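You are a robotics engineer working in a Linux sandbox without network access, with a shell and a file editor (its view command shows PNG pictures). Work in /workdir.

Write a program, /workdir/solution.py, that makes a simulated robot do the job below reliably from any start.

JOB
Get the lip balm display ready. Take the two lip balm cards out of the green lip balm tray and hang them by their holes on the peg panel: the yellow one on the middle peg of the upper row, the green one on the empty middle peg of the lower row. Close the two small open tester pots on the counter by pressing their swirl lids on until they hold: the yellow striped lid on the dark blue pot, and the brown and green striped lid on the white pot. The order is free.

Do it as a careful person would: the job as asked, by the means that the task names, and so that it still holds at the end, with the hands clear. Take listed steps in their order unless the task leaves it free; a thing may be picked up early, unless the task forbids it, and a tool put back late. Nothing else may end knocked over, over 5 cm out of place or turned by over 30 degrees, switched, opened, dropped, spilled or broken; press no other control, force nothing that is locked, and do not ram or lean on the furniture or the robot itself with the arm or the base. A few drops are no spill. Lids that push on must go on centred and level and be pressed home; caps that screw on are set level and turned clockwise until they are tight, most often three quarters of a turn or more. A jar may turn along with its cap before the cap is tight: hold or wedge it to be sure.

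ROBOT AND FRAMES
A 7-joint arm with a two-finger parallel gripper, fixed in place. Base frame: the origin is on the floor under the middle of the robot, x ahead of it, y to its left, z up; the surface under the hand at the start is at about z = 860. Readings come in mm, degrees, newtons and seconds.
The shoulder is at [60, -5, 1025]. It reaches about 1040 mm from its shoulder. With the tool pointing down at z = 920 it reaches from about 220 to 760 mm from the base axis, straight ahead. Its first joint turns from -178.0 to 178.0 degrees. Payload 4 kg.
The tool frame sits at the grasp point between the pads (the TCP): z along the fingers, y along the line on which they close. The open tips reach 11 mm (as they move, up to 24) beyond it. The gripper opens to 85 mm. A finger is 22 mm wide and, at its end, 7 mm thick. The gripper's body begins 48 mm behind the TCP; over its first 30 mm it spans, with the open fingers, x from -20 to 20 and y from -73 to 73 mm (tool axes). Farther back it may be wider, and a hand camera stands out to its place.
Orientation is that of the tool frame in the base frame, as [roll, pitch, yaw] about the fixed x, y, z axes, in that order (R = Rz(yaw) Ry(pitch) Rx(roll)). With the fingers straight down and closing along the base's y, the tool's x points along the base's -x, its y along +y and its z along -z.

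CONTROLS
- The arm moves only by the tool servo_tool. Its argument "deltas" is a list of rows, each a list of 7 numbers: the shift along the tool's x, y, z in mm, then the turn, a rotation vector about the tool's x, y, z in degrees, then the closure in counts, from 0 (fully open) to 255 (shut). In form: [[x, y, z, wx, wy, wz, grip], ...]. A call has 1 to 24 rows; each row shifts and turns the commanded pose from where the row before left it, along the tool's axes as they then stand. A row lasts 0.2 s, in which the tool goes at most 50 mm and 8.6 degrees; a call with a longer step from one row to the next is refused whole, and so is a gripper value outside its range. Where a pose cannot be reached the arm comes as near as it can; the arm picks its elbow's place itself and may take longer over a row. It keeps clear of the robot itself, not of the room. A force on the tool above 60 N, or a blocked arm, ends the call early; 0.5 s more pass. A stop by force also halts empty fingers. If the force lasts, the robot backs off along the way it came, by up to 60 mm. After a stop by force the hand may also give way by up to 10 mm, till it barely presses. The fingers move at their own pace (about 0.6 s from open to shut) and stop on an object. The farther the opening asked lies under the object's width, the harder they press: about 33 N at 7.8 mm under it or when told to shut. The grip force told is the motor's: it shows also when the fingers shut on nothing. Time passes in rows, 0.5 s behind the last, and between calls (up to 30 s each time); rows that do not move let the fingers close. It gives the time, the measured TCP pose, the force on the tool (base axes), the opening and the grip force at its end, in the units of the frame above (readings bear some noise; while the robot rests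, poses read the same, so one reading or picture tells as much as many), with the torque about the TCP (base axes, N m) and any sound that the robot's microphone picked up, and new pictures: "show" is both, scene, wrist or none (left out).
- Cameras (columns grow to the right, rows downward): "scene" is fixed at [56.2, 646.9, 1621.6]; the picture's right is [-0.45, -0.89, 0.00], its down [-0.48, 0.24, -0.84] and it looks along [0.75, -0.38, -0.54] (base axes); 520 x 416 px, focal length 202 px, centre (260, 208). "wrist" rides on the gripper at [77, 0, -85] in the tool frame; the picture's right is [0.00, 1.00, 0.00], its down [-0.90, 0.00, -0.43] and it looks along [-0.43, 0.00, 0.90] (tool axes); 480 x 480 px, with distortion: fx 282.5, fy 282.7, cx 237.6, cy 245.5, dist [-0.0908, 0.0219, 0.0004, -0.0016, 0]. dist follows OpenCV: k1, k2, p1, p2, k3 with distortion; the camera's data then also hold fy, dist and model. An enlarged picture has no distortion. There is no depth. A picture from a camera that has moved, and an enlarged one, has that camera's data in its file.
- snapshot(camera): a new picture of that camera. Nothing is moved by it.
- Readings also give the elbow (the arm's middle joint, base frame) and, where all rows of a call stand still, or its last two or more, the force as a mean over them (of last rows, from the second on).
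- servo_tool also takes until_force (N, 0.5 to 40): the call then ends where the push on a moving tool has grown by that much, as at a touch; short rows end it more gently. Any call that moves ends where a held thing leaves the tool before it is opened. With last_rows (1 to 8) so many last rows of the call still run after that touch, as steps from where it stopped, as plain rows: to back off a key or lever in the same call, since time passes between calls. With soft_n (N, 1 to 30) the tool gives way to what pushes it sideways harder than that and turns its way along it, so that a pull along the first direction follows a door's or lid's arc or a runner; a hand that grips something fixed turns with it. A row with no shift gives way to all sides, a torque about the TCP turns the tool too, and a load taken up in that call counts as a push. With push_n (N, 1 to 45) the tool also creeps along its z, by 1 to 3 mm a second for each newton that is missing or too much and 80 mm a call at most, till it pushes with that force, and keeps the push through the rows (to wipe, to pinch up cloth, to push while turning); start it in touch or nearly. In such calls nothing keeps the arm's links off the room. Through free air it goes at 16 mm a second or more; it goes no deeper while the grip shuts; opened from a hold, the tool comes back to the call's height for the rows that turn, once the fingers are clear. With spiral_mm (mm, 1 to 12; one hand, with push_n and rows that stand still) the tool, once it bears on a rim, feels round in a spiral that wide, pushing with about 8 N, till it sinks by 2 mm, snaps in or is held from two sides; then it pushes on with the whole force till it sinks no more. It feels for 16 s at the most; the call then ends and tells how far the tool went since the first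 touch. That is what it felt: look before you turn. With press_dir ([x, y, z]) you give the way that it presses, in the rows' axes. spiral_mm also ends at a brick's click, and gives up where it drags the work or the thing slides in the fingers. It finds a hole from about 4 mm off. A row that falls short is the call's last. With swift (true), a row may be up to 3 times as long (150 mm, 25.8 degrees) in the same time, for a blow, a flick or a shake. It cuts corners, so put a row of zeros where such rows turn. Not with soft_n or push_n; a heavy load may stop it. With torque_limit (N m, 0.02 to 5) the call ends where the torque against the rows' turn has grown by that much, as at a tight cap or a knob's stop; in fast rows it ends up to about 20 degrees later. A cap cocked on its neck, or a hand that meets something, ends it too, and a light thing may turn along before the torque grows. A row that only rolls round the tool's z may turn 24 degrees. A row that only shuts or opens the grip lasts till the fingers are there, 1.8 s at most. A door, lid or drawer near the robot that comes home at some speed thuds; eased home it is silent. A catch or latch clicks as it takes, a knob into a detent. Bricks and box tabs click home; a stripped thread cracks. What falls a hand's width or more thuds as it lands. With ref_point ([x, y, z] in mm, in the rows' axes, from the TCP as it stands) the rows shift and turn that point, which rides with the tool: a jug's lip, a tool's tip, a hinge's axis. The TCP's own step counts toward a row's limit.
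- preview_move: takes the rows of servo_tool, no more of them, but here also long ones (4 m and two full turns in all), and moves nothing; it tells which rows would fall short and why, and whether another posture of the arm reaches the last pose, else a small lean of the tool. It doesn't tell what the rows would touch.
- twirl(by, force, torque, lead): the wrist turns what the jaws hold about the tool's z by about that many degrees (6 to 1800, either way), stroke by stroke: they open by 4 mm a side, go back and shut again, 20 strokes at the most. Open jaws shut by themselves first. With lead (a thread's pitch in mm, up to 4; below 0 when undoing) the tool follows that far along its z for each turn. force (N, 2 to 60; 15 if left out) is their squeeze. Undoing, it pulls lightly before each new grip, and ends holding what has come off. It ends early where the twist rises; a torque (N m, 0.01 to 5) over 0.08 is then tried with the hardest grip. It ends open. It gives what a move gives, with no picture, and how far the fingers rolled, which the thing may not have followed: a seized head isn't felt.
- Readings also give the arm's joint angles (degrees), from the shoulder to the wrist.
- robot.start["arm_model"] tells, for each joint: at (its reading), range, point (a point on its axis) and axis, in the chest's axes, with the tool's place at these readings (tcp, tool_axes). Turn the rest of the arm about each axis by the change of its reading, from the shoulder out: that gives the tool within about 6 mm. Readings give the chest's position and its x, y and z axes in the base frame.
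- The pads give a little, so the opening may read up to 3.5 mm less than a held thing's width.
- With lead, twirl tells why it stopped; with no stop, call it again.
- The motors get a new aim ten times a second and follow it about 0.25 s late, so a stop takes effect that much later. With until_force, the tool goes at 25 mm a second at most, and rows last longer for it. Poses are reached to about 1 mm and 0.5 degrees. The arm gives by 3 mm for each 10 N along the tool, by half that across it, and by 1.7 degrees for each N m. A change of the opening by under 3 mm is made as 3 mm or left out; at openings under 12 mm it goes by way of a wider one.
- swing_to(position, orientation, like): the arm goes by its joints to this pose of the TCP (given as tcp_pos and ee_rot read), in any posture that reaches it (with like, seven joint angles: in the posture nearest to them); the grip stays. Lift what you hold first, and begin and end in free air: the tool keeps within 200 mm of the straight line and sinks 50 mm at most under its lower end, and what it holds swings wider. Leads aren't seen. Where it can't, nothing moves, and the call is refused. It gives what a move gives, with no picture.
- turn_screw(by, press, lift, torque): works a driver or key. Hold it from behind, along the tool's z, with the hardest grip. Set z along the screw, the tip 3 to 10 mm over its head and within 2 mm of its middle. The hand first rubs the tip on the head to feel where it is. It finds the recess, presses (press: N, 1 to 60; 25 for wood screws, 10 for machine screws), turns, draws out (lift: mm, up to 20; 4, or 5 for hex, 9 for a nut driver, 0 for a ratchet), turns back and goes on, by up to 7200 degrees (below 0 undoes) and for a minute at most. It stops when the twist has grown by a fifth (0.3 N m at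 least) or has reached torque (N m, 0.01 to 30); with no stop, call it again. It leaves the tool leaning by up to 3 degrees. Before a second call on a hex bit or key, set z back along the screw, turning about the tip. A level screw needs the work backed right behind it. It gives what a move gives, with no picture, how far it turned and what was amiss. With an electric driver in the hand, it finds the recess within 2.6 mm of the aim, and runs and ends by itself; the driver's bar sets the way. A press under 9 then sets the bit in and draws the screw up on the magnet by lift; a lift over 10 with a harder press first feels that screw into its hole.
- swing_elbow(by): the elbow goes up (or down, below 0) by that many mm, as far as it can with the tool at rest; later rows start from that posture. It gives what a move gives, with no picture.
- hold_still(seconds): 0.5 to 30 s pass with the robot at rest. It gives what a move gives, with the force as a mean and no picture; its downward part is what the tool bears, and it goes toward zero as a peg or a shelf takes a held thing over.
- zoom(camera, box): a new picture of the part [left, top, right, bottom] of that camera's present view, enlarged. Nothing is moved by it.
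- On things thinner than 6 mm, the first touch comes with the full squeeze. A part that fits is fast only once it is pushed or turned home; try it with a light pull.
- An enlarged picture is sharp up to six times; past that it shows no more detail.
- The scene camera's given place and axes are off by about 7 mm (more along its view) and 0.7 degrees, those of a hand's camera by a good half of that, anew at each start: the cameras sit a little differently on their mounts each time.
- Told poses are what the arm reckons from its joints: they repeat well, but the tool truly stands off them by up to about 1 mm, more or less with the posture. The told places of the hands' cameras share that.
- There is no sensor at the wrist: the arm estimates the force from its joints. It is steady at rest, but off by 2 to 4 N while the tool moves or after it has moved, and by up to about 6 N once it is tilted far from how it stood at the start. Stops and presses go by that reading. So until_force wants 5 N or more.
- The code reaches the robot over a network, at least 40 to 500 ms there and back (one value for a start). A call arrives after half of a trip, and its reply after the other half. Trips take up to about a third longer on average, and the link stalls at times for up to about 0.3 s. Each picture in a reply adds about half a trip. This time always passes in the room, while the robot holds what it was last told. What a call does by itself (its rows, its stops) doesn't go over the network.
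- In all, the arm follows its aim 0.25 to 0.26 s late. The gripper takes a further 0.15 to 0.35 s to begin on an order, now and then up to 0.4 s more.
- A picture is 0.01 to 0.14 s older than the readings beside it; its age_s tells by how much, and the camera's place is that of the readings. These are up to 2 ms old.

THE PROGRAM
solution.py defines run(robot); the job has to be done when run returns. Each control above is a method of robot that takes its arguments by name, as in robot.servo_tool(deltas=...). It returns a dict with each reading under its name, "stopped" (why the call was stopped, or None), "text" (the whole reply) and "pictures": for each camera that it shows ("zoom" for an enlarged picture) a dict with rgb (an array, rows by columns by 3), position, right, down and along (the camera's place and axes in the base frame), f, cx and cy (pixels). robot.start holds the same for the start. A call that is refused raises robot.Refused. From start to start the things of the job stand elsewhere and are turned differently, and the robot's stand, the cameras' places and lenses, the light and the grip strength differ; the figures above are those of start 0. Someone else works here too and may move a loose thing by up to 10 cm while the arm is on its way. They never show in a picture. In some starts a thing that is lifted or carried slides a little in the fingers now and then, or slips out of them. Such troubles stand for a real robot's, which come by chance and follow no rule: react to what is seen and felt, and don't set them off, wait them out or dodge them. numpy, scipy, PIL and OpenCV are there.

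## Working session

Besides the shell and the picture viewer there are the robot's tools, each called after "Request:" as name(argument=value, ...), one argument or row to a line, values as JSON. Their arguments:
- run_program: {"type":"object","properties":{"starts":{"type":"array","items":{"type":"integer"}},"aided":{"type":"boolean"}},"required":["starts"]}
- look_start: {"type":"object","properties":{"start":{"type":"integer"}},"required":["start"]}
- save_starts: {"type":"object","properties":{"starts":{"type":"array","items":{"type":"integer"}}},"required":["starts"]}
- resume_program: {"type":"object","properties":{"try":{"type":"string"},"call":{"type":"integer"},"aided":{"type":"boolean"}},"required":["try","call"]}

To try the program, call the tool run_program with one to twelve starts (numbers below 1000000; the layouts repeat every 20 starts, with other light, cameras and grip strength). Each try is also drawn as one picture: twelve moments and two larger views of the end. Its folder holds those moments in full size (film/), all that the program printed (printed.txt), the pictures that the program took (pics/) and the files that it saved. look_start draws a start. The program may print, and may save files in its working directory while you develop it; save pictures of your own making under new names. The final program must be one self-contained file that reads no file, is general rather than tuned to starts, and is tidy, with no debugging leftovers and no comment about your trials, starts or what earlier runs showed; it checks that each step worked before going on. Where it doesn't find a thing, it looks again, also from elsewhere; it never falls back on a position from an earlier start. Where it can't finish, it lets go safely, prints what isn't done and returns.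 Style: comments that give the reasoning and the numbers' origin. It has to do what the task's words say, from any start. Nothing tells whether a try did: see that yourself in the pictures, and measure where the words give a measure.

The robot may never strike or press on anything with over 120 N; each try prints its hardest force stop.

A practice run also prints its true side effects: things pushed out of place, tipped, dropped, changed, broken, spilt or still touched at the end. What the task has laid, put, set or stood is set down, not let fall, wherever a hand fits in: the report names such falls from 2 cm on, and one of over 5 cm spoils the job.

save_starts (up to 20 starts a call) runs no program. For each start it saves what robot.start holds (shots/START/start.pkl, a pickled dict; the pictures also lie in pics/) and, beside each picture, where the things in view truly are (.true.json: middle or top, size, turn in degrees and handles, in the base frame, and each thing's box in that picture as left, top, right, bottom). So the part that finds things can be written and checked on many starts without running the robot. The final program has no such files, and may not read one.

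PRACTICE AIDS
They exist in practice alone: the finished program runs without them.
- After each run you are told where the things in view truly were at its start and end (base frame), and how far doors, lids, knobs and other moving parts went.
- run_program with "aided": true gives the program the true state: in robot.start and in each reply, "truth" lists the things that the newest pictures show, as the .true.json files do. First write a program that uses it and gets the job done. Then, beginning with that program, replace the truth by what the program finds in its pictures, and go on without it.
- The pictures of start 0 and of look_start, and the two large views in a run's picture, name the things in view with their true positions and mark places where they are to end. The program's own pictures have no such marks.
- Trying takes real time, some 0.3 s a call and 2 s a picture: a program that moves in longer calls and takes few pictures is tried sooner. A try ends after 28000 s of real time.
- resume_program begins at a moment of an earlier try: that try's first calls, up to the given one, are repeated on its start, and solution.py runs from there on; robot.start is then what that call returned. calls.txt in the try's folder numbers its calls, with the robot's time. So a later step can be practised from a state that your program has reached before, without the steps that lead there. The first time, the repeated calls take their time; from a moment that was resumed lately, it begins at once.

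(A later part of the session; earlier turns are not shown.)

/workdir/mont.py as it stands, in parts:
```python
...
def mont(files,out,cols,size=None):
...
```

Request:
run_program(
  starts=[230,231,232,233,234,235,236,237,238,239],
)

```text
start 230: the program ran to its end; ended at 245 s after 157 calls; force stops 0; side effects: none; picture: runs/075_start230/film.png
truly, at the start (base frame, mm): lemon lip balm middle [434.0, 337.0, 880.0], turned -89.0 degrees; upper middle peg top [868.0, 160.0, 1360.0], turned -90.0 degrees; mint lip balm middle [434.0, 235.0, 880.0], turned -89.0 degrees; lower middle peg top [845.0, 160.0, 1180.0], turned -90.0 degrees; lemon lip balm tester middle [216.0, 285.0, 866.0], turned -167.0 degrees; mint lip balm tester middle [220.0, 167.0, 866.0], turned -5.0 degrees; price checker switch middle [456.0, -112.0, 899.0], turned to 12.0 degrees (shut -12.0, open 12.0); mint swirl lid middle [310.0, 0.0, 873.0], turned -90.0 degrees; void key middle [456.0, -190.0, 898.0], slid to -0.0 (shut 0.0, open 3.0); clear key middle [456.0, -250.0, 898.0], slid to -0.0 (shut 0.0, open 3.0); lip balm tray middle [434.0, 230.0, 890.0], turned -90.0 degrees; returns bin middle [664.0, 60.0, 902.0], turned -90.0 degrees
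truly, at the end (base frame, mm): lemon lip balm middle [819.0, 160.0, 1307.0], turned -90.0 degrees; upper middle peg top [868.0, 160.0, 1360.0], turned -90.0 degrees; mint lip balm middle [833.0, 160.0, 1127.0], turned -90.0 degrees; lower middle peg top [845.0, 160.0, 1180.0], turned -90.0 degrees; mint lip balm tester middle [221.0, 168.0, 866.0], turned -5.0 degrees; price checker switch middle [456.0, -112.0, 899.0], turned to 12.0 degrees (shut -12.0, open 12.0); void key middle [456.0, -190.0, 898.0], slid to -0.0 (shut 0.0, open 3.0); returns bin middle [664.0, 60.0, 902.0], turned -90.0 degrees; clear key middle [456.0, -250.0, 898.0], slid to -0.0 (shut 0.0, open 3.0); lip balm tray middle [434.0, 230.0, 890.0], turned -90.0 degrees; mint lip balm middle [864.0, -60.0, 1307.0], turned -90.0 degrees; mint swirl lid middle [221.0, 168.0, 883.0], turned -44.0 degrees
truly, parts that move: price checker switch turns from -12 (shut) to 12 (open) degrees: 12 at the start, 12 to 12 on the way, 12 at the end; void key slides from 0 (shut) to 3 (open) mm: -0 at the start, -0 to -0 on the way, -0 at the end; clear key slides from 0 (shut) to 3 (open) mm: -0 at the start, -0 to -0 on the way, -0 at the end; label printer lid turns from 0 (shut) to 110 (open) degrees: -0 at the start, -0 to -0 on the way, -0 at the end; print key slides from 0 (shut) to 3 (open) mm: -0 at the start, -0 to -0 on the way, -0 at the end; top stock chest drawer slides from 0 (shut) to 615 (open) mm: 0 at the start, 0 to 0 on the way, 0 at the end; second stock chest drawer slides from 0 (shut) to 615 (open) mm: 0 at the start, 0 to 0 on the way, 0 at the end; third stock chest drawer slides from 0 (shut) to 615 (open) mm: 0 at the start, 0 to 0 on the way, 0 at the end
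Done: hang the yellow card.
Done: hang the green card.
Done: close the dark blue pot.
Done: close the white pot.

start 231: the program ran to its end; ended at 364 s after 197 calls; force stops 0; side effects: none; picture: runs/075_start231/film.png
truly, at the start (base frame, mm): lemon lip balm middle [527.0, 387.0, 880.0], turned -89.0 degrees; upper middle peg top [868.0, 210.0, 1360.0], turned -90.0 degrees; mint lip balm middle [527.0, 285.0, 880.0], turned -89.0 degrees; lower middle peg top [845.0, 210.0, 1180.0], turned -90.0 degrees; lemon lip balm tester middle [383.0, 398.0, 866.0], turned 70.0 degrees; mint lip balm tester middle [399.0, 114.0, 866.0], turned 42.0 degrees; price checker switch middle [456.0, -62.0, 899.0], turned to 12.0 degrees (shut -12.0, open 12.0); void key middle [456.0, -140.0, 898.0], slid to -0.0 (shut 0.0, open 3.0); mint swirl lid middle [310.0, 50.0, 873.0], turned -90.0 degrees; clear key middle [456.0, -200.0, 898.0], slid to -0.0 (shut 0.0, open 3.0); lip balm tray middle [527.0, 280.0, 890.0], turned -90.0 degrees
truly, at the end (base frame, mm): lemon lip balm middle [828.0, 210.0, 1307.0], turned -91.0 degrees; upper middle peg top [868.0, 210.0, 1360.0], turned -90.0 degrees; mint lip balm middle [836.0, 210.0, 1127.0], turned -91.0 degrees; lower middle peg top [845.0, 210.0, 1180.0], turned -90.0 degrees; lemon lip balm tester middle [383.0, 398.0, 866.0], turned 70.0 degrees; mint lip balm tester middle [400.0, 113.0, 866.0], turned 42.0 degrees; price checker switch middle [456.0, -62.0, 899.0], turned to 12.0 degrees (shut -12.0, open 12.0); void key middle [456.0, -140.0, 898.0], slid to -0.0 (shut 0.0, open 3.0); mint swirl lid middle [400.0, 113.0, 883.0], turned -84.0 degrees; clear key middle [456.0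, -200.0, 898.0], slid to -0.0 (shut 0.0, open 3.0); mint lip balm middle [864.0, -10.0, 1307.0], turned -90.0 degrees; lip balm tray middle [527.0, 280.0, 890.0], turned -90.0 degrees
truly, parts that move: price checker switch turns from -12 (shut) to 12 (open) degrees: 12 at the start, 12 to 12 on the way, 12 at the end; void key slides from 0 (shut) to 3 (open) mm: -0 at the start, -0 to -0 on the way, -0 at the end; clear key slides from 0 (shut) to 3 (open) mm: -0 at the start, -0 to -0 on the way, -0 at the end; label printer lid turns from 0 (shut) to 110 (open) degrees: -0 at the start, -0 to -0 on the way, -0 at the end; print key slides from 0 (shut) to 3 (open) mm: -0 at the start, -0 to -0 on the way, -0 at the end; top stock chest drawer slides from 0 (shut) to 615 (open) mm: 0 at the start, 0 to 0 on the way, 0 at the end; second stock chest drawer slides from 0 (shut) to 615 (open) mm: 0 at the start, 0 to 0 on the way, 0 at the end; third stock chest drawer slides from 0 (shut) to 615 (open) mm: 0 at the start, 0 to 0 on the way, 0 at the end
Done: hang the yellow card.
green card: it slipped out of the fingers
Done: hang the green card.
Done: close the dark blue pot.
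Done: close the white pot.

start 232: the program ran to its end; ended at 487 s after 274 calls; force stops 0; side effects: none; picture: runs/075_start232/film.png
truly, at the start (base frame, mm): lemon lip balm middle [549.0, -72.0, 880.0], turned -134.0 degrees; upper middle peg top [727.0, -501.0, 1360.0], turned -135.0 degrees; mint lip balm middle [477.0, -144.0, 880.0], turned -134.0 degrees; lower middle peg top [711.0, -484.0, 1180.0], turned -135.0 degrees; lemon lip balm tester middle [320.0, -3.0, 866.0], turned 19.0 degrees; mint lip balm tester middle [294.0, -71.0, 866.0], turned 55.0 degrees; lemon swirl lid middle [488.0, 49.0, 873.0], turned -135.0 degrees; lip balm tray middle [473.0, -148.0, 890.0], turned -135.0 degrees; mint swirl lid middle [219.0, -219.0, 873.0], turned -135.0 degrees
truly, at the end (base frame, mm): lemon lip balm middle [702.0, -476.0, 1307.0], turned -135.0 degrees; upper middle peg top [727.0, -501.0, 1360.0], turned -135.0 degrees; mint lip balm middle [702.0, -475.0, 1127.0], turned -135.0 degrees; lower middle peg top [711.0, -484.0, 1180.0], turned -135.0 degrees; lemon lip balm tester middle [321.0, -2.0, 866.0], turned 19.0 degrees; mint lip balm tester middle [295.0, -70.0, 866.0], turned 55.0 degrees; lemon swirl lid middle [321.0, -2.0, 883.0], turned -111.0 degrees; lip balm tray middle [473.0, -148.0, 890.0], turned -135.0 degrees; mint swirl lid middle [295.0, -70.0, 883.0], turned -52.0 degrees
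truly, parts that move: price checker switch turns from -12 (shut) to 12 (open) degrees: 12 at the start, 12 to 12 on the way, 12 at the end; void key slides from 0 (shut) to 3 (open) mm: -0 at the start, -0 to -0 on the way, -0 at the end; clear key slides from 0 (shut) to 3 (open) mm: -0 at the start, -0 to -0 on the way, -0 at the end
Done: hang the yellow card.
green card: it was not where it had been seen
green card: it slipped out of the fingers
green card: it does not hang on its peg
Done: hang the green card.
Done: close the dark blue pot.
brown and green lid: the lid slid in the fingers
Done: close the white pot.

start 233: the program ran to its end; ended at 398 s after 239 calls; force stops 0; side effects: none; picture: runs/075_start233/film.png
truly, at the start (base frame, mm): lemon lip balm middle [578.0, 287.0, 880.0], turned -89.0 degrees; upper middle peg top [868.0, 110.0, 1360.0], turned -90.0 degrees; mint lip balm middle [578.0, 185.0, 880.0], turned -89.0 degrees; lower middle peg top [845.0, 110.0, 1180.0], turned -90.0 degrees; lemon lip balm tester middle [200.0, 211.0, 866.0], turned -123.0 degrees; mint lip balm tester middle [216.0, 9.0, 866.0], turned 40.0 degrees; price checker switch middle [456.0, -162.0, 899.0], turned to 12.0 degrees (shut -12.0, open 12.0); void key middle [456.0, -240.0, 898.0], slid to -0.0 (shut 0.0, open 3.0); clear key middle [456.0, -300.0, 898.0], slid to -0.0 (shut 0.0, open 3.0); mint swirl lid middle [310.0, -50.0, 873.0], turned -90.0 degrees; lip balm tray middle [578.0, 180.0, 890.0], turned -90.0 degrees; mint lip balm middle [864.0, -110.0, 1307.0], turned -90.0 degrees; returns bin middle [808.0, 10.0, 902.0], turned -90.0 degrees
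truly, at the end (base frame, mm): lemon lip balm middle [828.0, 110.0, 1307.0], turned -91.0 degrees; upper middle peg top [868.0, 110.0, 1360.0], turned -90.0 degrees; mint lip balm middle [828.0, 110.0, 1127.0], turned -91.0 degrees; lower middle peg top [845.0, 110.0, 1180.0], turned -90.0 degrees; mint lip balm tester middle [217.0, 8.0, 866.0], turned 40.0 degrees; price checker switch middle [456.0, -162.0, 899.0], turned to 12.0 degrees (shut -12.0, open 12.0); void key middle [456.0, -240.0, 898.0], slid to -0.0 (shut 0.0, open 3.0); lip balm tray middle [578.0, 180.0, 890.0], turned -90.0 degrees; mint swirl lid middle [217.0, 8.0, 883.0], turned -76.0 degrees; clear key middle [456.0, -300.0, 898.0], slid to -0.0 (shut 0.0, open 3.0); mint lip balm middle [864.0, -110.0, 1307.0], turned -90.0 degrees
truly, parts that move: price checker switch turns from -12 (shut) to 12 (open) degrees: 12 at the start, 12 to 12 on the way, 12 at the end; void key slides from 0 (shut) to 3 (open) mm: -0 at the start, -0 to -0 on the way, -0 at the end; clear key slides from 0 (shut) to 3 (open) mm: -0 at the start, -0 to -0 on the way, -0 at the end; second stock chest drawer slides from 0 (shut) to 615 (open) mm: 0 at the start, 0 to 0 on the way, 0 at the end
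yellow card: it slipped out of the fingers
yellow card: it slipped out of the fingers
yellow card: it slipped out of the fingers
Done: hang the yellow card.
Done: hang the green card.
Done: close the dark blue pot.
Done: close the white pot.

start 234: the program ran to its end; ended at 241 s after 150 calls; force stops 0; side effects: none; picture: runs/075_start234/film.png
truly, at the start (base frame, mm): lemon lip balm middle [660.0, 337.0, 880.0], turned -89.0 degrees; upper middle peg top [918.0, 160.0, 1360.0], turned -90.0 degrees; mint lip balm middle [660.0, 235.0, 880.0], turned -89.0 degrees; lower middle peg top [895.0, 160.0, 1180.0], turned -90.0 degrees; lemon lip balm tester middle [301.0, 263.0, 866.0], turned 142.0 degrees; mint lip balm tester middle [379.0, 111.0, 866.0], turned -123.0 degrees; price checker switch middle [506.0, -112.0, 899.0], turned to 12.0 degrees (shut -12.0, open 12.0); void key middle [506.0, -190.0, 898.0], slid to -0.0 (shut 0.0, open 3.0); clear key middle [506.0, -250.0, 898.0], slid to -0.0 (shut 0.0, open 3.0); mint swirl lid middle [360.0, 0.0, 873.0], turned -90.0 degrees; lip balm tray middle [660.0, 230.0, 890.0], turned -90.0 degrees
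truly, at the end (base frame, mm): lemon lip balm middle [882.0, 160.0, 1307.0], turned -90.0 degrees; upper middle peg top [918.0, 160.0, 1360.0], turned -90.0 degrees; mint lip balm middle [883.0, 160.0, 1127.0], turned -90.0 degrees; lower middle peg top [895.0, 160.0, 1180.0], turned -90.0 degrees; lemon lip balm tester middle [301.0, 264.0, 866.0], turned 143.0 degrees; mint lip balm tester middle [380.0, 111.0, 866.0], turned -123.0 degrees; price checker switch middle [506.0, -112.0, 899.0], turned to 12.0 degrees (shut -12.0, open 12.0); mint swirl lid middle [380.0, 111.0, 883.0], turned -72.0 degrees; void key middle [506.0, -190.0, 898.0], slid to -0.0 (shut 0.0, open 3.0); clear key middle [506.0, -250.0, 898.0], slid to -0.0 (shut 0.0, open 3.0); lemon swirl lid middle [301.0, 264.0, 883.0], turned -94.0 degrees; lip balm tray middle [660.0, 230.0, 890.0], turned -90.0 degrees
truly, parts that move: price checker switch turns from -12 (shut) to 12 (open) degrees: 12 at the start, 12 to 12 on the way, 12 at the end; void key slides from 0 (shut) to 3 (open) mm: -0 at the start, -0 to -0 on the way, -0 at the end; clear key slides from 0 (shut) to 3 (open) mm: -0 at the start, -0 to -0 on the way, -0 at the end; print key slides from 0 (shut) to 3 (open) mm: -0 at the start, -0 to -0 on the way, -0 at the end; top stock chest drawer slides from 0 (shut) to 615 (open) mm: 0 at the start, 0 to 0 on the way, 0 at the end; second stock chest drawer slides from 0 (shut) to 615 (open) mm: 0 at the start, 0 to 0 on the way, 0 at the end; left counter cupboard door turns from 0 (shut) to 108 (open) degrees: 0 at the start, 0 to 0 on the way, 0 at the end
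Done: hang the yellow card.
Done: hang the green card.
Done: close the dark blue pot.
Done: close the white pot.

start 235: the program ran to its end; ended at 235 s after 151 calls; force stops 0; side effects: none; picture: runs/075_start235/film.png
truly, at the start (base frame, mm): lemon lip balm middle [430.0, 337.0, 880.0], turned -89.0 degrees; upper middle peg top [868.0, 160.0, 1360.0], turned -90.0 degrees; mint lip balm middle [430.0, 235.0, 880.0], turned -89.0 degrees; lower middle peg top [845.0, 160.0, 1180.0], turned -90.0 degrees; lemon lip balm tester middle [288.0, 225.0, 866.0], turned -114.0 degrees; mint lip balm tester middle [313.0, 83.0, 866.0], turned -154.0 degrees; price checker switch middle [456.0, -112.0, 899.0], turned to 12.0 degrees (shut -12.0, open 12.0); mint swirl lid middle [310.0, 0.0, 873.0], turned -90.0 degrees; void key middle [456.0, -190.0, 898.0], slid to -0.0 (shut 0.0, open 3.0); clear key middle [456.0, -250.0, 898.0], slid to -0.0 (shut 0.0, open 3.0); lip balm tray middle [430.0, 230.0, 890.0], turned -90.0 degrees; returns bin middle [660.0, 60.0, 902.0], turned -90.0 degrees
truly, at the end (base frame, mm): lemon lip balm middle [833.0, 160.0, 1307.0], turned -90.0 degrees; upper middle peg top [868.0, 160.0, 1360.0], turned -90.0 degrees; mint lip balm middle [833.0, 160.0, 1127.0], turned -91.0 degrees; lower middle peg top [845.0, 160.0, 1180.0], turned -90.0 degrees; mint lip balm tester middle [314.0, 83.0, 866.0], turned -154.0 degrees; price checker switch middle [456.0, -112.0, 899.0], turned to 12.0 degrees (shut -12.0, open 12.0); void key middle [456.0, -190.0, 898.0], slid to -0.0 (shut 0.0, open 3.0); mint swirl lid middle [314.0, 83.0, 883.0], turned -57.0 degrees; returns bin middle [660.0, 60.0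, 902.0], turned -90.0 degrees; clear key middle [456.0, -250.0, 898.0], slid to -0.0 (shut 0.0, open 3.0); lip balm tray middle [430.0, 230.0, 890.0], turned -90.0 degrees; mint lip balm middle [864.0, -60.0, 1307.0], turned -90.0 degrees; lemon swirl lid middle [288.0, 225.0, 883.0], turned -59.0 degrees
truly, parts that move: price checker switch turns from -12 (shut) to 12 (open) degrees: 12 at the start, 12 to 12 on the way, 12 at the end; void key slides from 0 (shut) to 3 (open) mm: -0 at the start, -0 to -0 on the way, -0 at the end; clear key slides from 0 (shut) to 3 (open) mm: -0 at the start, -0 to -0 on the way, -0 at the end; label printer lid turns from 0 (shut) to 110 (open) degrees: -0 at the start, -0 to -0 on the way, -0 at the end; print key slides from 0 (shut) to 3 (open) mm: -0 at the start, -0 to -0 on the way, -0 at the end; top stock chest drawer slides from 0 (shut) to 615 (open) mm: 0 at the start, 0 to 0 on the way, 0 at the end; second stock chest drawer slides from 0 (shut) to 615 (open) mm: 0 at the start, 0 to 0 on the way, 0 at the end; third stock chest drawer slides from 0 (shut) to 615 (open) mm: 0 at the start, 0 to 0 on the way, 0 at the end
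Done: hang the yellow card.
Done: hang the green card.
Done: close the dark blue pot.
Done: close the white pot.

start 236: the program ran to its end; ended at 336 s after 194 calls; force stops 0; side effects: none; picture: runs/075_start236/film.png
truly, at the start (base frame, mm): lemon lip balm middle [567.0, 337.0, 880.0], turned -89.0 degrees; upper middle peg top [918.0, 160.0, 1360.0], turned -90.0 degrees; mint lip balm middle [567.0, 235.0, 880.0], turned -89.0 degrees; lower middle peg top [895.0, 160.0, 1180.0], turned -90.0 degrees; lemon lip balm tester middle [434.0, 253.0, 866.0], turned -163.0 degrees; mint lip balm tester middle [395.0, 64.0, 866.0], turned -61.0 degrees; price checker switch middle [506.0, -112.0, 899.0], turned to 12.0 degrees (shut -12.0, open 12.0); void key middle [506.0, -190.0, 898.0], slid to -0.0 (shut 0.0, open 3.0); clear key middle [506.0, -250.0, 898.0], slid to -0.0 (shut 0.0, open 3.0); mint swirl lid middle [360.0, 0.0, 873.0], turned -90.0 degrees; lip balm tray middle [567.0, 230.0, 890.0], turned -90.0 degrees; returns bin middle [797.0, 60.0, 902.0], turned -90.0 degrees
truly, at the end (base frame, mm): lemon lip balm middle [882.0, 159.0, 1307.0], turned -90.0 degrees; upper middle peg top [918.0, 160.0, 1360.0], turned -90.0 degrees; mint lip balm middle [886.0, 160.0, 1127.0], turned -90.0 degrees; lower middle peg top [895.0, 160.0, 1180.0], turned -90.0 degrees; lemon lip balm tester middle [434.0, 254.0, 866.0], turned -164.0 degrees; mint lip balm tester middle [395.0, 64.0, 866.0], turned -61.0 degrees; price checker switch middle [506.0, -112.0, 899.0], turned to 12.0 degrees (shut -12.0, open 12.0); mint swirl lid middle [395.0, 64.0, 883.0], turned -64.0 degrees; void key middle [506.0, -190.0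, 898.0], slid to -0.0 (shut 0.0, open 3.0); clear key middle [506.0, -250.0, 898.0], slid to -0.0 (shut 0.0, open 3.0); lemon swirl lid middle [434.0, 254.0, 883.0], turned -106.0 degrees; lip balm tray middle [567.0, 230.0, 890.0], turned -90.0 degrees
truly, parts that move: price checker switch turns from -12 (shut) to 12 (open) degrees: 12 at the start, 12 to 12 on the way, 12 at the end; void key slides from 0 (shut) to 3 (open) mm: -0 at the start, -0 to -0 on the way, -0 at the end; clear key slides from 0 (shut) to 3 (open) mm: -0 at the start, -0 to -0 on the way, -0 at the end; print key slides from 0 (shut) to 3 (open) mm: -0 at the start, -0 to -0 on the way, -0 at the end
yellow card: it slipped out of the fingers
yellow card: it slipped out of the fingers
Done: hang the yellow card.
Done: hang the green card.
Done: close the dark blue pot.
Done: close the white pot.

start 237: the program ran to its end; ended at 258 s after 154 calls; force stops 0; side effects: none; picture: runs/075_start237/film.png
truly, at the start (base frame, mm): lemon lip balm middle [540.0, 320.0, 880.0], turned -89.0 degrees; upper middle peg top [918.0, 110.0, 1360.0], turned -90.0 degrees; mint lip balm middle [540.0, 218.0, 880.0], turned -89.0 degrees; lower middle peg top [895.0, 110.0, 1180.0], turned -90.0 degrees; lemon lip balm tester middle [284.0, 219.0, 866.0], turned 121.0 degrees; mint lip balm tester middle [360.0, 30.0, 866.0], turned -88.0 degrees; price checker switch middle [506.0, -162.0, 899.0], turned to 12.0 degrees (shut -12.0, open 12.0); void key middle [506.0, -240.0, 898.0], slid to -0.0 (shut 0.0, open 3.0); mint swirl lid middle [360.0, -50.0, 873.0], turned -90.0 degrees; clear key middle [506.0, -300.0, 898.0], slid to -0.0 (shut 0.0, open 3.0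); returns bin middle [770.0, 43.0, 902.0], turned -90.0 degrees; lip balm tray middle [540.0, 213.0, 890.0], turned -90.0 degrees
truly, at the end (base frame, mm): lemon lip balm middle [883.0, 110.0, 1307.0], turned -91.0 degrees; upper middle peg top [918.0, 110.0, 1360.0], turned -90.0 degrees; mint lip balm middle [883.0, 110.0, 1127.0], turned -91.0 degrees; lower middle peg top [895.0, 110.0, 1180.0], turned -90.0 degrees; lemon lip balm tester middle [284.0, 220.0, 866.0], turned 121.0 degrees; mint lip balm tester middle [360.0, 30.0, 866.0], turned -88.0 degrees; mint swirl lid middle [360.0, 30.0, 883.0], turned -119.0 degrees; price checker switch middle [506.0, -162.0, 899.0], turned to 12.0 degrees (shut -12.0, open 12.0); void key middle [506.0, -240.0, 898.0], slid to -0.0 (shut 0.0, open 3.0); lip balm tray middle [540.0, 213.0, 890.0], turned -90.0 degrees; lemon swirl lid middle [284.0, 220.0, 883.0], turned -92.0 degrees; clear key middle [506.0, -300.0, 898.0], slid to -0.0 (shut 0.0, open 3.0)
truly, parts that move: price checker switch turns from -12 (shut) to 12 (open) degrees: 12 at the start, 12 to 12 on the way, 12 at the end; void key slides from 0 (shut) to 3 (open) mm: -0 at the start, -0 to -0 on the way, -0 at the end; clear key slides from 0 (shut) to 3 (open) mm: -0 at the start, -0 to -0 on the way, -0 at the end
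Done: hang the yellow card.
Done: hang the green card.
Done: close the dark blue pot.
Done: close the white pot.

start 238: the program ran to its end; ended at 258 s after 165 calls; force stops 0; side effects: none; picture: runs/075_start238/film.png
truly, at the start (base frame, mm): lemon lip balm middle [649.0, 387.0, 880.0], turned -89.0 degrees; upper middle peg top [918.0, 210.0, 1360.0], turned -90.0 degrees; mint lip balm middle [649.0, 285.0, 880.0], turned -89.0 degrees; lower middle peg top [895.0, 210.0, 1180.0], turned -90.0 degrees; lemon lip balm tester middle [466.0, 361.0, 866.0], turned 179.0 degrees; mint lip balm tester middle [426.0, 95.0, 866.0], turned 44.0 degrees; price checker switch middle [506.0, -62.0, 899.0], turned to 12.0 degrees (shut -12.0, open 12.0); mint swirl lid middle [360.0, 50.0, 873.0], turned -90.0 degrees; void key middle [506.0, -140.0, 898.0], slid to -0.0 (shut 0.0, open 3.0); clear key middle [506.0, -200.0, 898.0], slid to -0.0 (shut 0.0, open 3.0)
truly, at the end (base frame, mm): lemon lip balm middle [880.0, 210.0, 1307.0], turned -90.0 degrees; upper middle peg top [918.0, 210.0, 1360.0], turned -90.0 degrees; mint lip balm middle [884.0, 210.0, 1127.0], turned -90.0 degrees; lower middle peg top [895.0, 210.0, 1180.0], turned -90.0 degrees; lemon lip balm tester middle [466.0, 361.0, 866.0], turned 179.0 degrees; mint lip balm tester middle [426.0, 94.0, 866.0], turned 43.0 degrees; price checker switch middle [506.0, -62.0, 899.0], turned to 12.0 degrees (shut -12.0, open 12.0); void key middle [506.0, -140.0, 898.0], slid to -0.0 (shut 0.0, open 3.0); mint swirl lid middle [426.0, 94.0, 883.0], turned -86.0 degrees; clear key middle [506.0, -200.0, 898.0], slid to -0.0 (shut 0.0, open 3.0)
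truly, parts that move: price checker switch turns from -12 (shut) to 12 (open) degrees: 12 at the start, 12 to 12 on the way, 12 at the end; void key slides from 0 (shut) to 3 (open) mm: -0 at the start, -0 to -0 on the way, -0 at the end; clear key slides from 0 (shut) to 3 (open) mm: -0 at the start, -0 to -0 on the way, -0 at the end; print key slides from 0 (shut) to 3 (open) mm: -0 at the start, -0 to -0 on the way, -0 at the end; top stock chest drawer slides from 0 (shut) to 615 (open) mm: 0 at the start, 0 to 0 on the way, 0 at the end; second stock chest drawer slides from 0 (shut) to 615 (open) mm: 0 at the start, 0 to 0 on the way, 0 at the end; left counter cupboard door turns from 0 (shut) to 108 (open) degrees: 0 at the start, 0 to 0 on the way, 0 at the end
Done: hang the yellow card.
Done: hang the green card.
Done: close the dark blue pot.
Done: close the white pot.

start 239: the program ran to its end; ended at 447 s after 218 calls; force stops 0; side effects: none; picture: runs/075_start239/film.png
truly, at the start (base frame, mm): lemon lip balm middle [534.0, 287.0, 880.0], turned -89.0 degrees; upper middle peg top [868.0, 110.0, 1360.0], turned -90.0 degrees; mint lip balm middle [534.0, 185.0, 880.0], turned -89.0 degrees; lower middle peg top [845.0, 110.0, 1180.0], turned -90.0 degrees; lemon lip balm tester middle [381.0, 270.0, 866.0], turned 105.0 degrees; mint lip balm tester middle [308.0, 124.0, 866.0], turned 64.0 degrees; price checker switch middle [456.0, -162.0, 899.0], turned to 12.0 degrees (shut -12.0, open 12.0); void key middle [456.0, -240.0, 898.0], slid to -0.0 (shut 0.0, open 3.0); clear key middle [456.0, -300.0, 898.0], slid to -0.0 (shut 0.0, open 3.0); mint swirl lid middle [310.0, -50.0, 873.0], turned -90.0 degrees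; lip balm tray middle [534.0, 180.0, 890.0], turned -90.0 degrees; returns bin middle [764.0, 10.0, 902.0], turned -90.0 degrees; mint lip balm middle [864.0, -110.0, 1307.0], turned -90.0 degrees
truly, at the end (base frame, mm): lemon lip balm middle [827.0, 110.0, 1307.0], turned -91.0 degrees; upper middle peg top [868.0, 110.0, 1360.0], turned -90.0 degrees; mint lip balm middle [835.0, 110.0, 1127.0], turned -91.0 degrees; lower middle peg top [845.0, 110.0, 1180.0], turned -90.0 degrees; lemon lip balm tester middle [380.0, 268.0, 866.0], turned 105.0 degrees; mint lip balm tester middle [309.0, 124.0, 866.0], turned 64.0 degrees; price checker switch middle [456.0, -162.0, 899.0], turned to 12.0 degrees (shut -12.0, open 12.0); mint swirl lid middle [309.0, 124.0, 883.0], turned -52.0 degrees; lip balm tray middle [534.0, 180.0, 890.0], turned -90.0 degrees; void key middle [456.0, -240.0, 898.0], slid to -0.0 (shut 0.0, open 3.0); clear key middle [456.0, -300.0, 898.0], slid to -0.0 (shut 0.0, open 3.0); lemon swirl lid middle [380.0, 268.0, 883.0], turned -101.0 degrees; mint lip balm middle [864.0, -110.0, 1307.0], turned -90.0 degrees; returns bin middle [764.0, 10.0, 902.0], turned -90.0 degrees
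truly, parts that move: price checker switch turns from -12 (shut) to 12 (open) degrees: 12 at the start, 12 to 12 on the way, 12 at the end; void key slides from 0 (shut) to 3 (open) mm: -0 at the start, -0 to -0 on the way, -0 at the end; clear key slides from 0 (shut) to 3 (open) mm: -0 at the start, -0 to -0 on the way, -0 at the end
Done: hang the yellow card.
green card: it was not where it had been seen
Done: hang the green card.
Done: close the dark blue pot.
brown and green lid: the lid slid in the fingers
brown and green lid: the lid slid in the fingers
Done: close the white pot.
```

```bash
cd /workdir && ls runs/075_start230 runs/075_start230/film; ls runs/075_start230/pics | grep png | tail -22 | tr '\n' ' '; cat mont.py; tail -5 runs/075_start230/calls.txt
```

```text
runs/075_start230:
calls.txt
film
film.png
pics
printed.txt
solution.py

runs/075_start230/film:
00_0s.png
01_23s.png
02_53s.png
03_70s.png
04_90s.png
05_104s.png
06_129s.png
07_144s.png
08_168s.png
09_198s.png
10_220s.png
11_245s.png
070_wrist.png 078_wrist.png 087_wrist.png 088_zoom.png 091_wrist.png 092_zoom.png 095_zoom.png 098_zoom.png 100_zoom.png 103_zoom.png 115_zoom.png 128_zoom.png 139_wrist.png 140_zoom.png 142_wrist.png 143_zoom.png 147_zoom.png 149_zoom.png 151_zoom.png 155_zoom.png 166_zoom.png 177_zoom.png import sys,cv2,numpy as np
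def mont(files,out,cols,size=None):
    ims=[cv2.imread(f) if isinstance(f,str) else f for f in files]
    if size: ims=[cv2.resize(i,size,interpolation=cv2.INTER_AREA) for i in ims]
    h=max(i.shape[0] for i in ims);w=max(i.shape[1] for i in ims)
    rows=(len(ims)+cols-1)//cols
    M=np.zeros((rows*h,cols*w,3),np.uint8)
    for k,i in enumerate(ims):
        M[k//cols*h:k//cols*h+i.shape[0],k%cols*w:k%cols*w+i.shape[1]]=i
    cv2.imwrite(out,M)
if __name__=='__main__':
    mont(sys.argv[3:],sys.argv[1],int(sys.argv[2]))
153 238.4 s servo_tool
154 239.7 s servo_tool
155 240.9 s servo_tool
156 242.3 s servo_tool
157 245.3 s servo_tool
```

```bash
cd /workdir && cat > chk.py <<'E'
import sys,glob,os,cv2
from mont import mont
ims=[]
for d in sorted(glob.glob(f'runs/{sys.argv[1]}_*')):
    fs=sorted(glob.glob(d+'/pics/*.png'),key=lambda f:int(os.path.basename(f).split('_')[0])); n=[int(os.path.basename(f).split('_')[0]) for f in fs]
    hs=[f for i,f in enumerate(fs) if i and 'zoom' in f and 'zoom' in fs[i-1] and n[i]-n[i-1]>=8 and (i==len(fs)-1 or 'wrist' in fs[i+1])]
    hs=[h for h in hs if int(os.path.basename(h).split('_')[0])>60]
    for f in hs[-2:] if len(sys.argv)<3 else hs:
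        im=cv2.resize(cv2.imread(f),(256,256),interpolation=cv2.INTER_AREA); cv2.putText(im,d[-3:]+' '+os.path.basename(f)[:-9],(4,20),0,.7,(0,0,255),2); ims.append(im)
mont(ims,'v/a.png',4 if len(ims)<=16 else 6)
E
python chk.py 075 all
```

```text
(no output)
```

View /workdir/v/a.png

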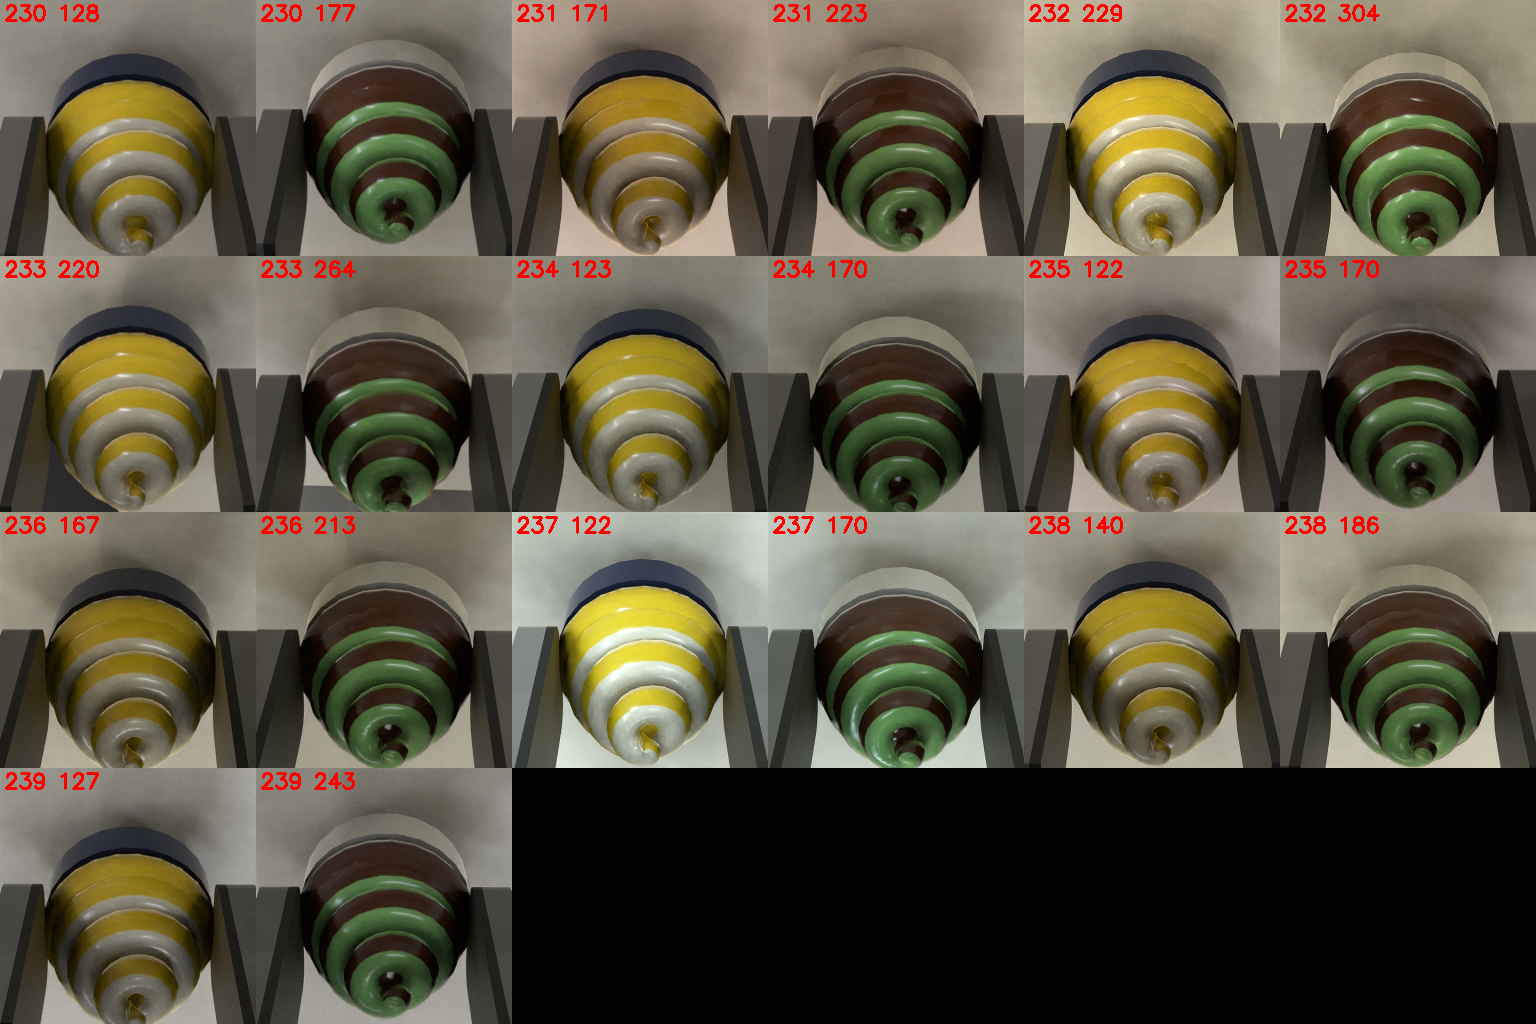

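```bash
cd /workdir && python - <<'E'
import glob,cv2
from mont import mont
ims=[]
for s in (230,231,233,238):
    im=cv2.imread(sorted(glob.glob(f'runs/075_start{s}/film/*.png'))[-1]); h,w=im.shape[:2]
    im=cv2.resize(im[:int(h*.95),:int(w*.7)],None,fx=1.5,fy=1.5,interpolation=cv2.INTER_CUBIC); cv2.putText(im,str(s),(4,24),0,.8,(0,0,255),2); ims.append(im)
mont(ims,'v/a.png',2)
E
```

```text
(no output)
```

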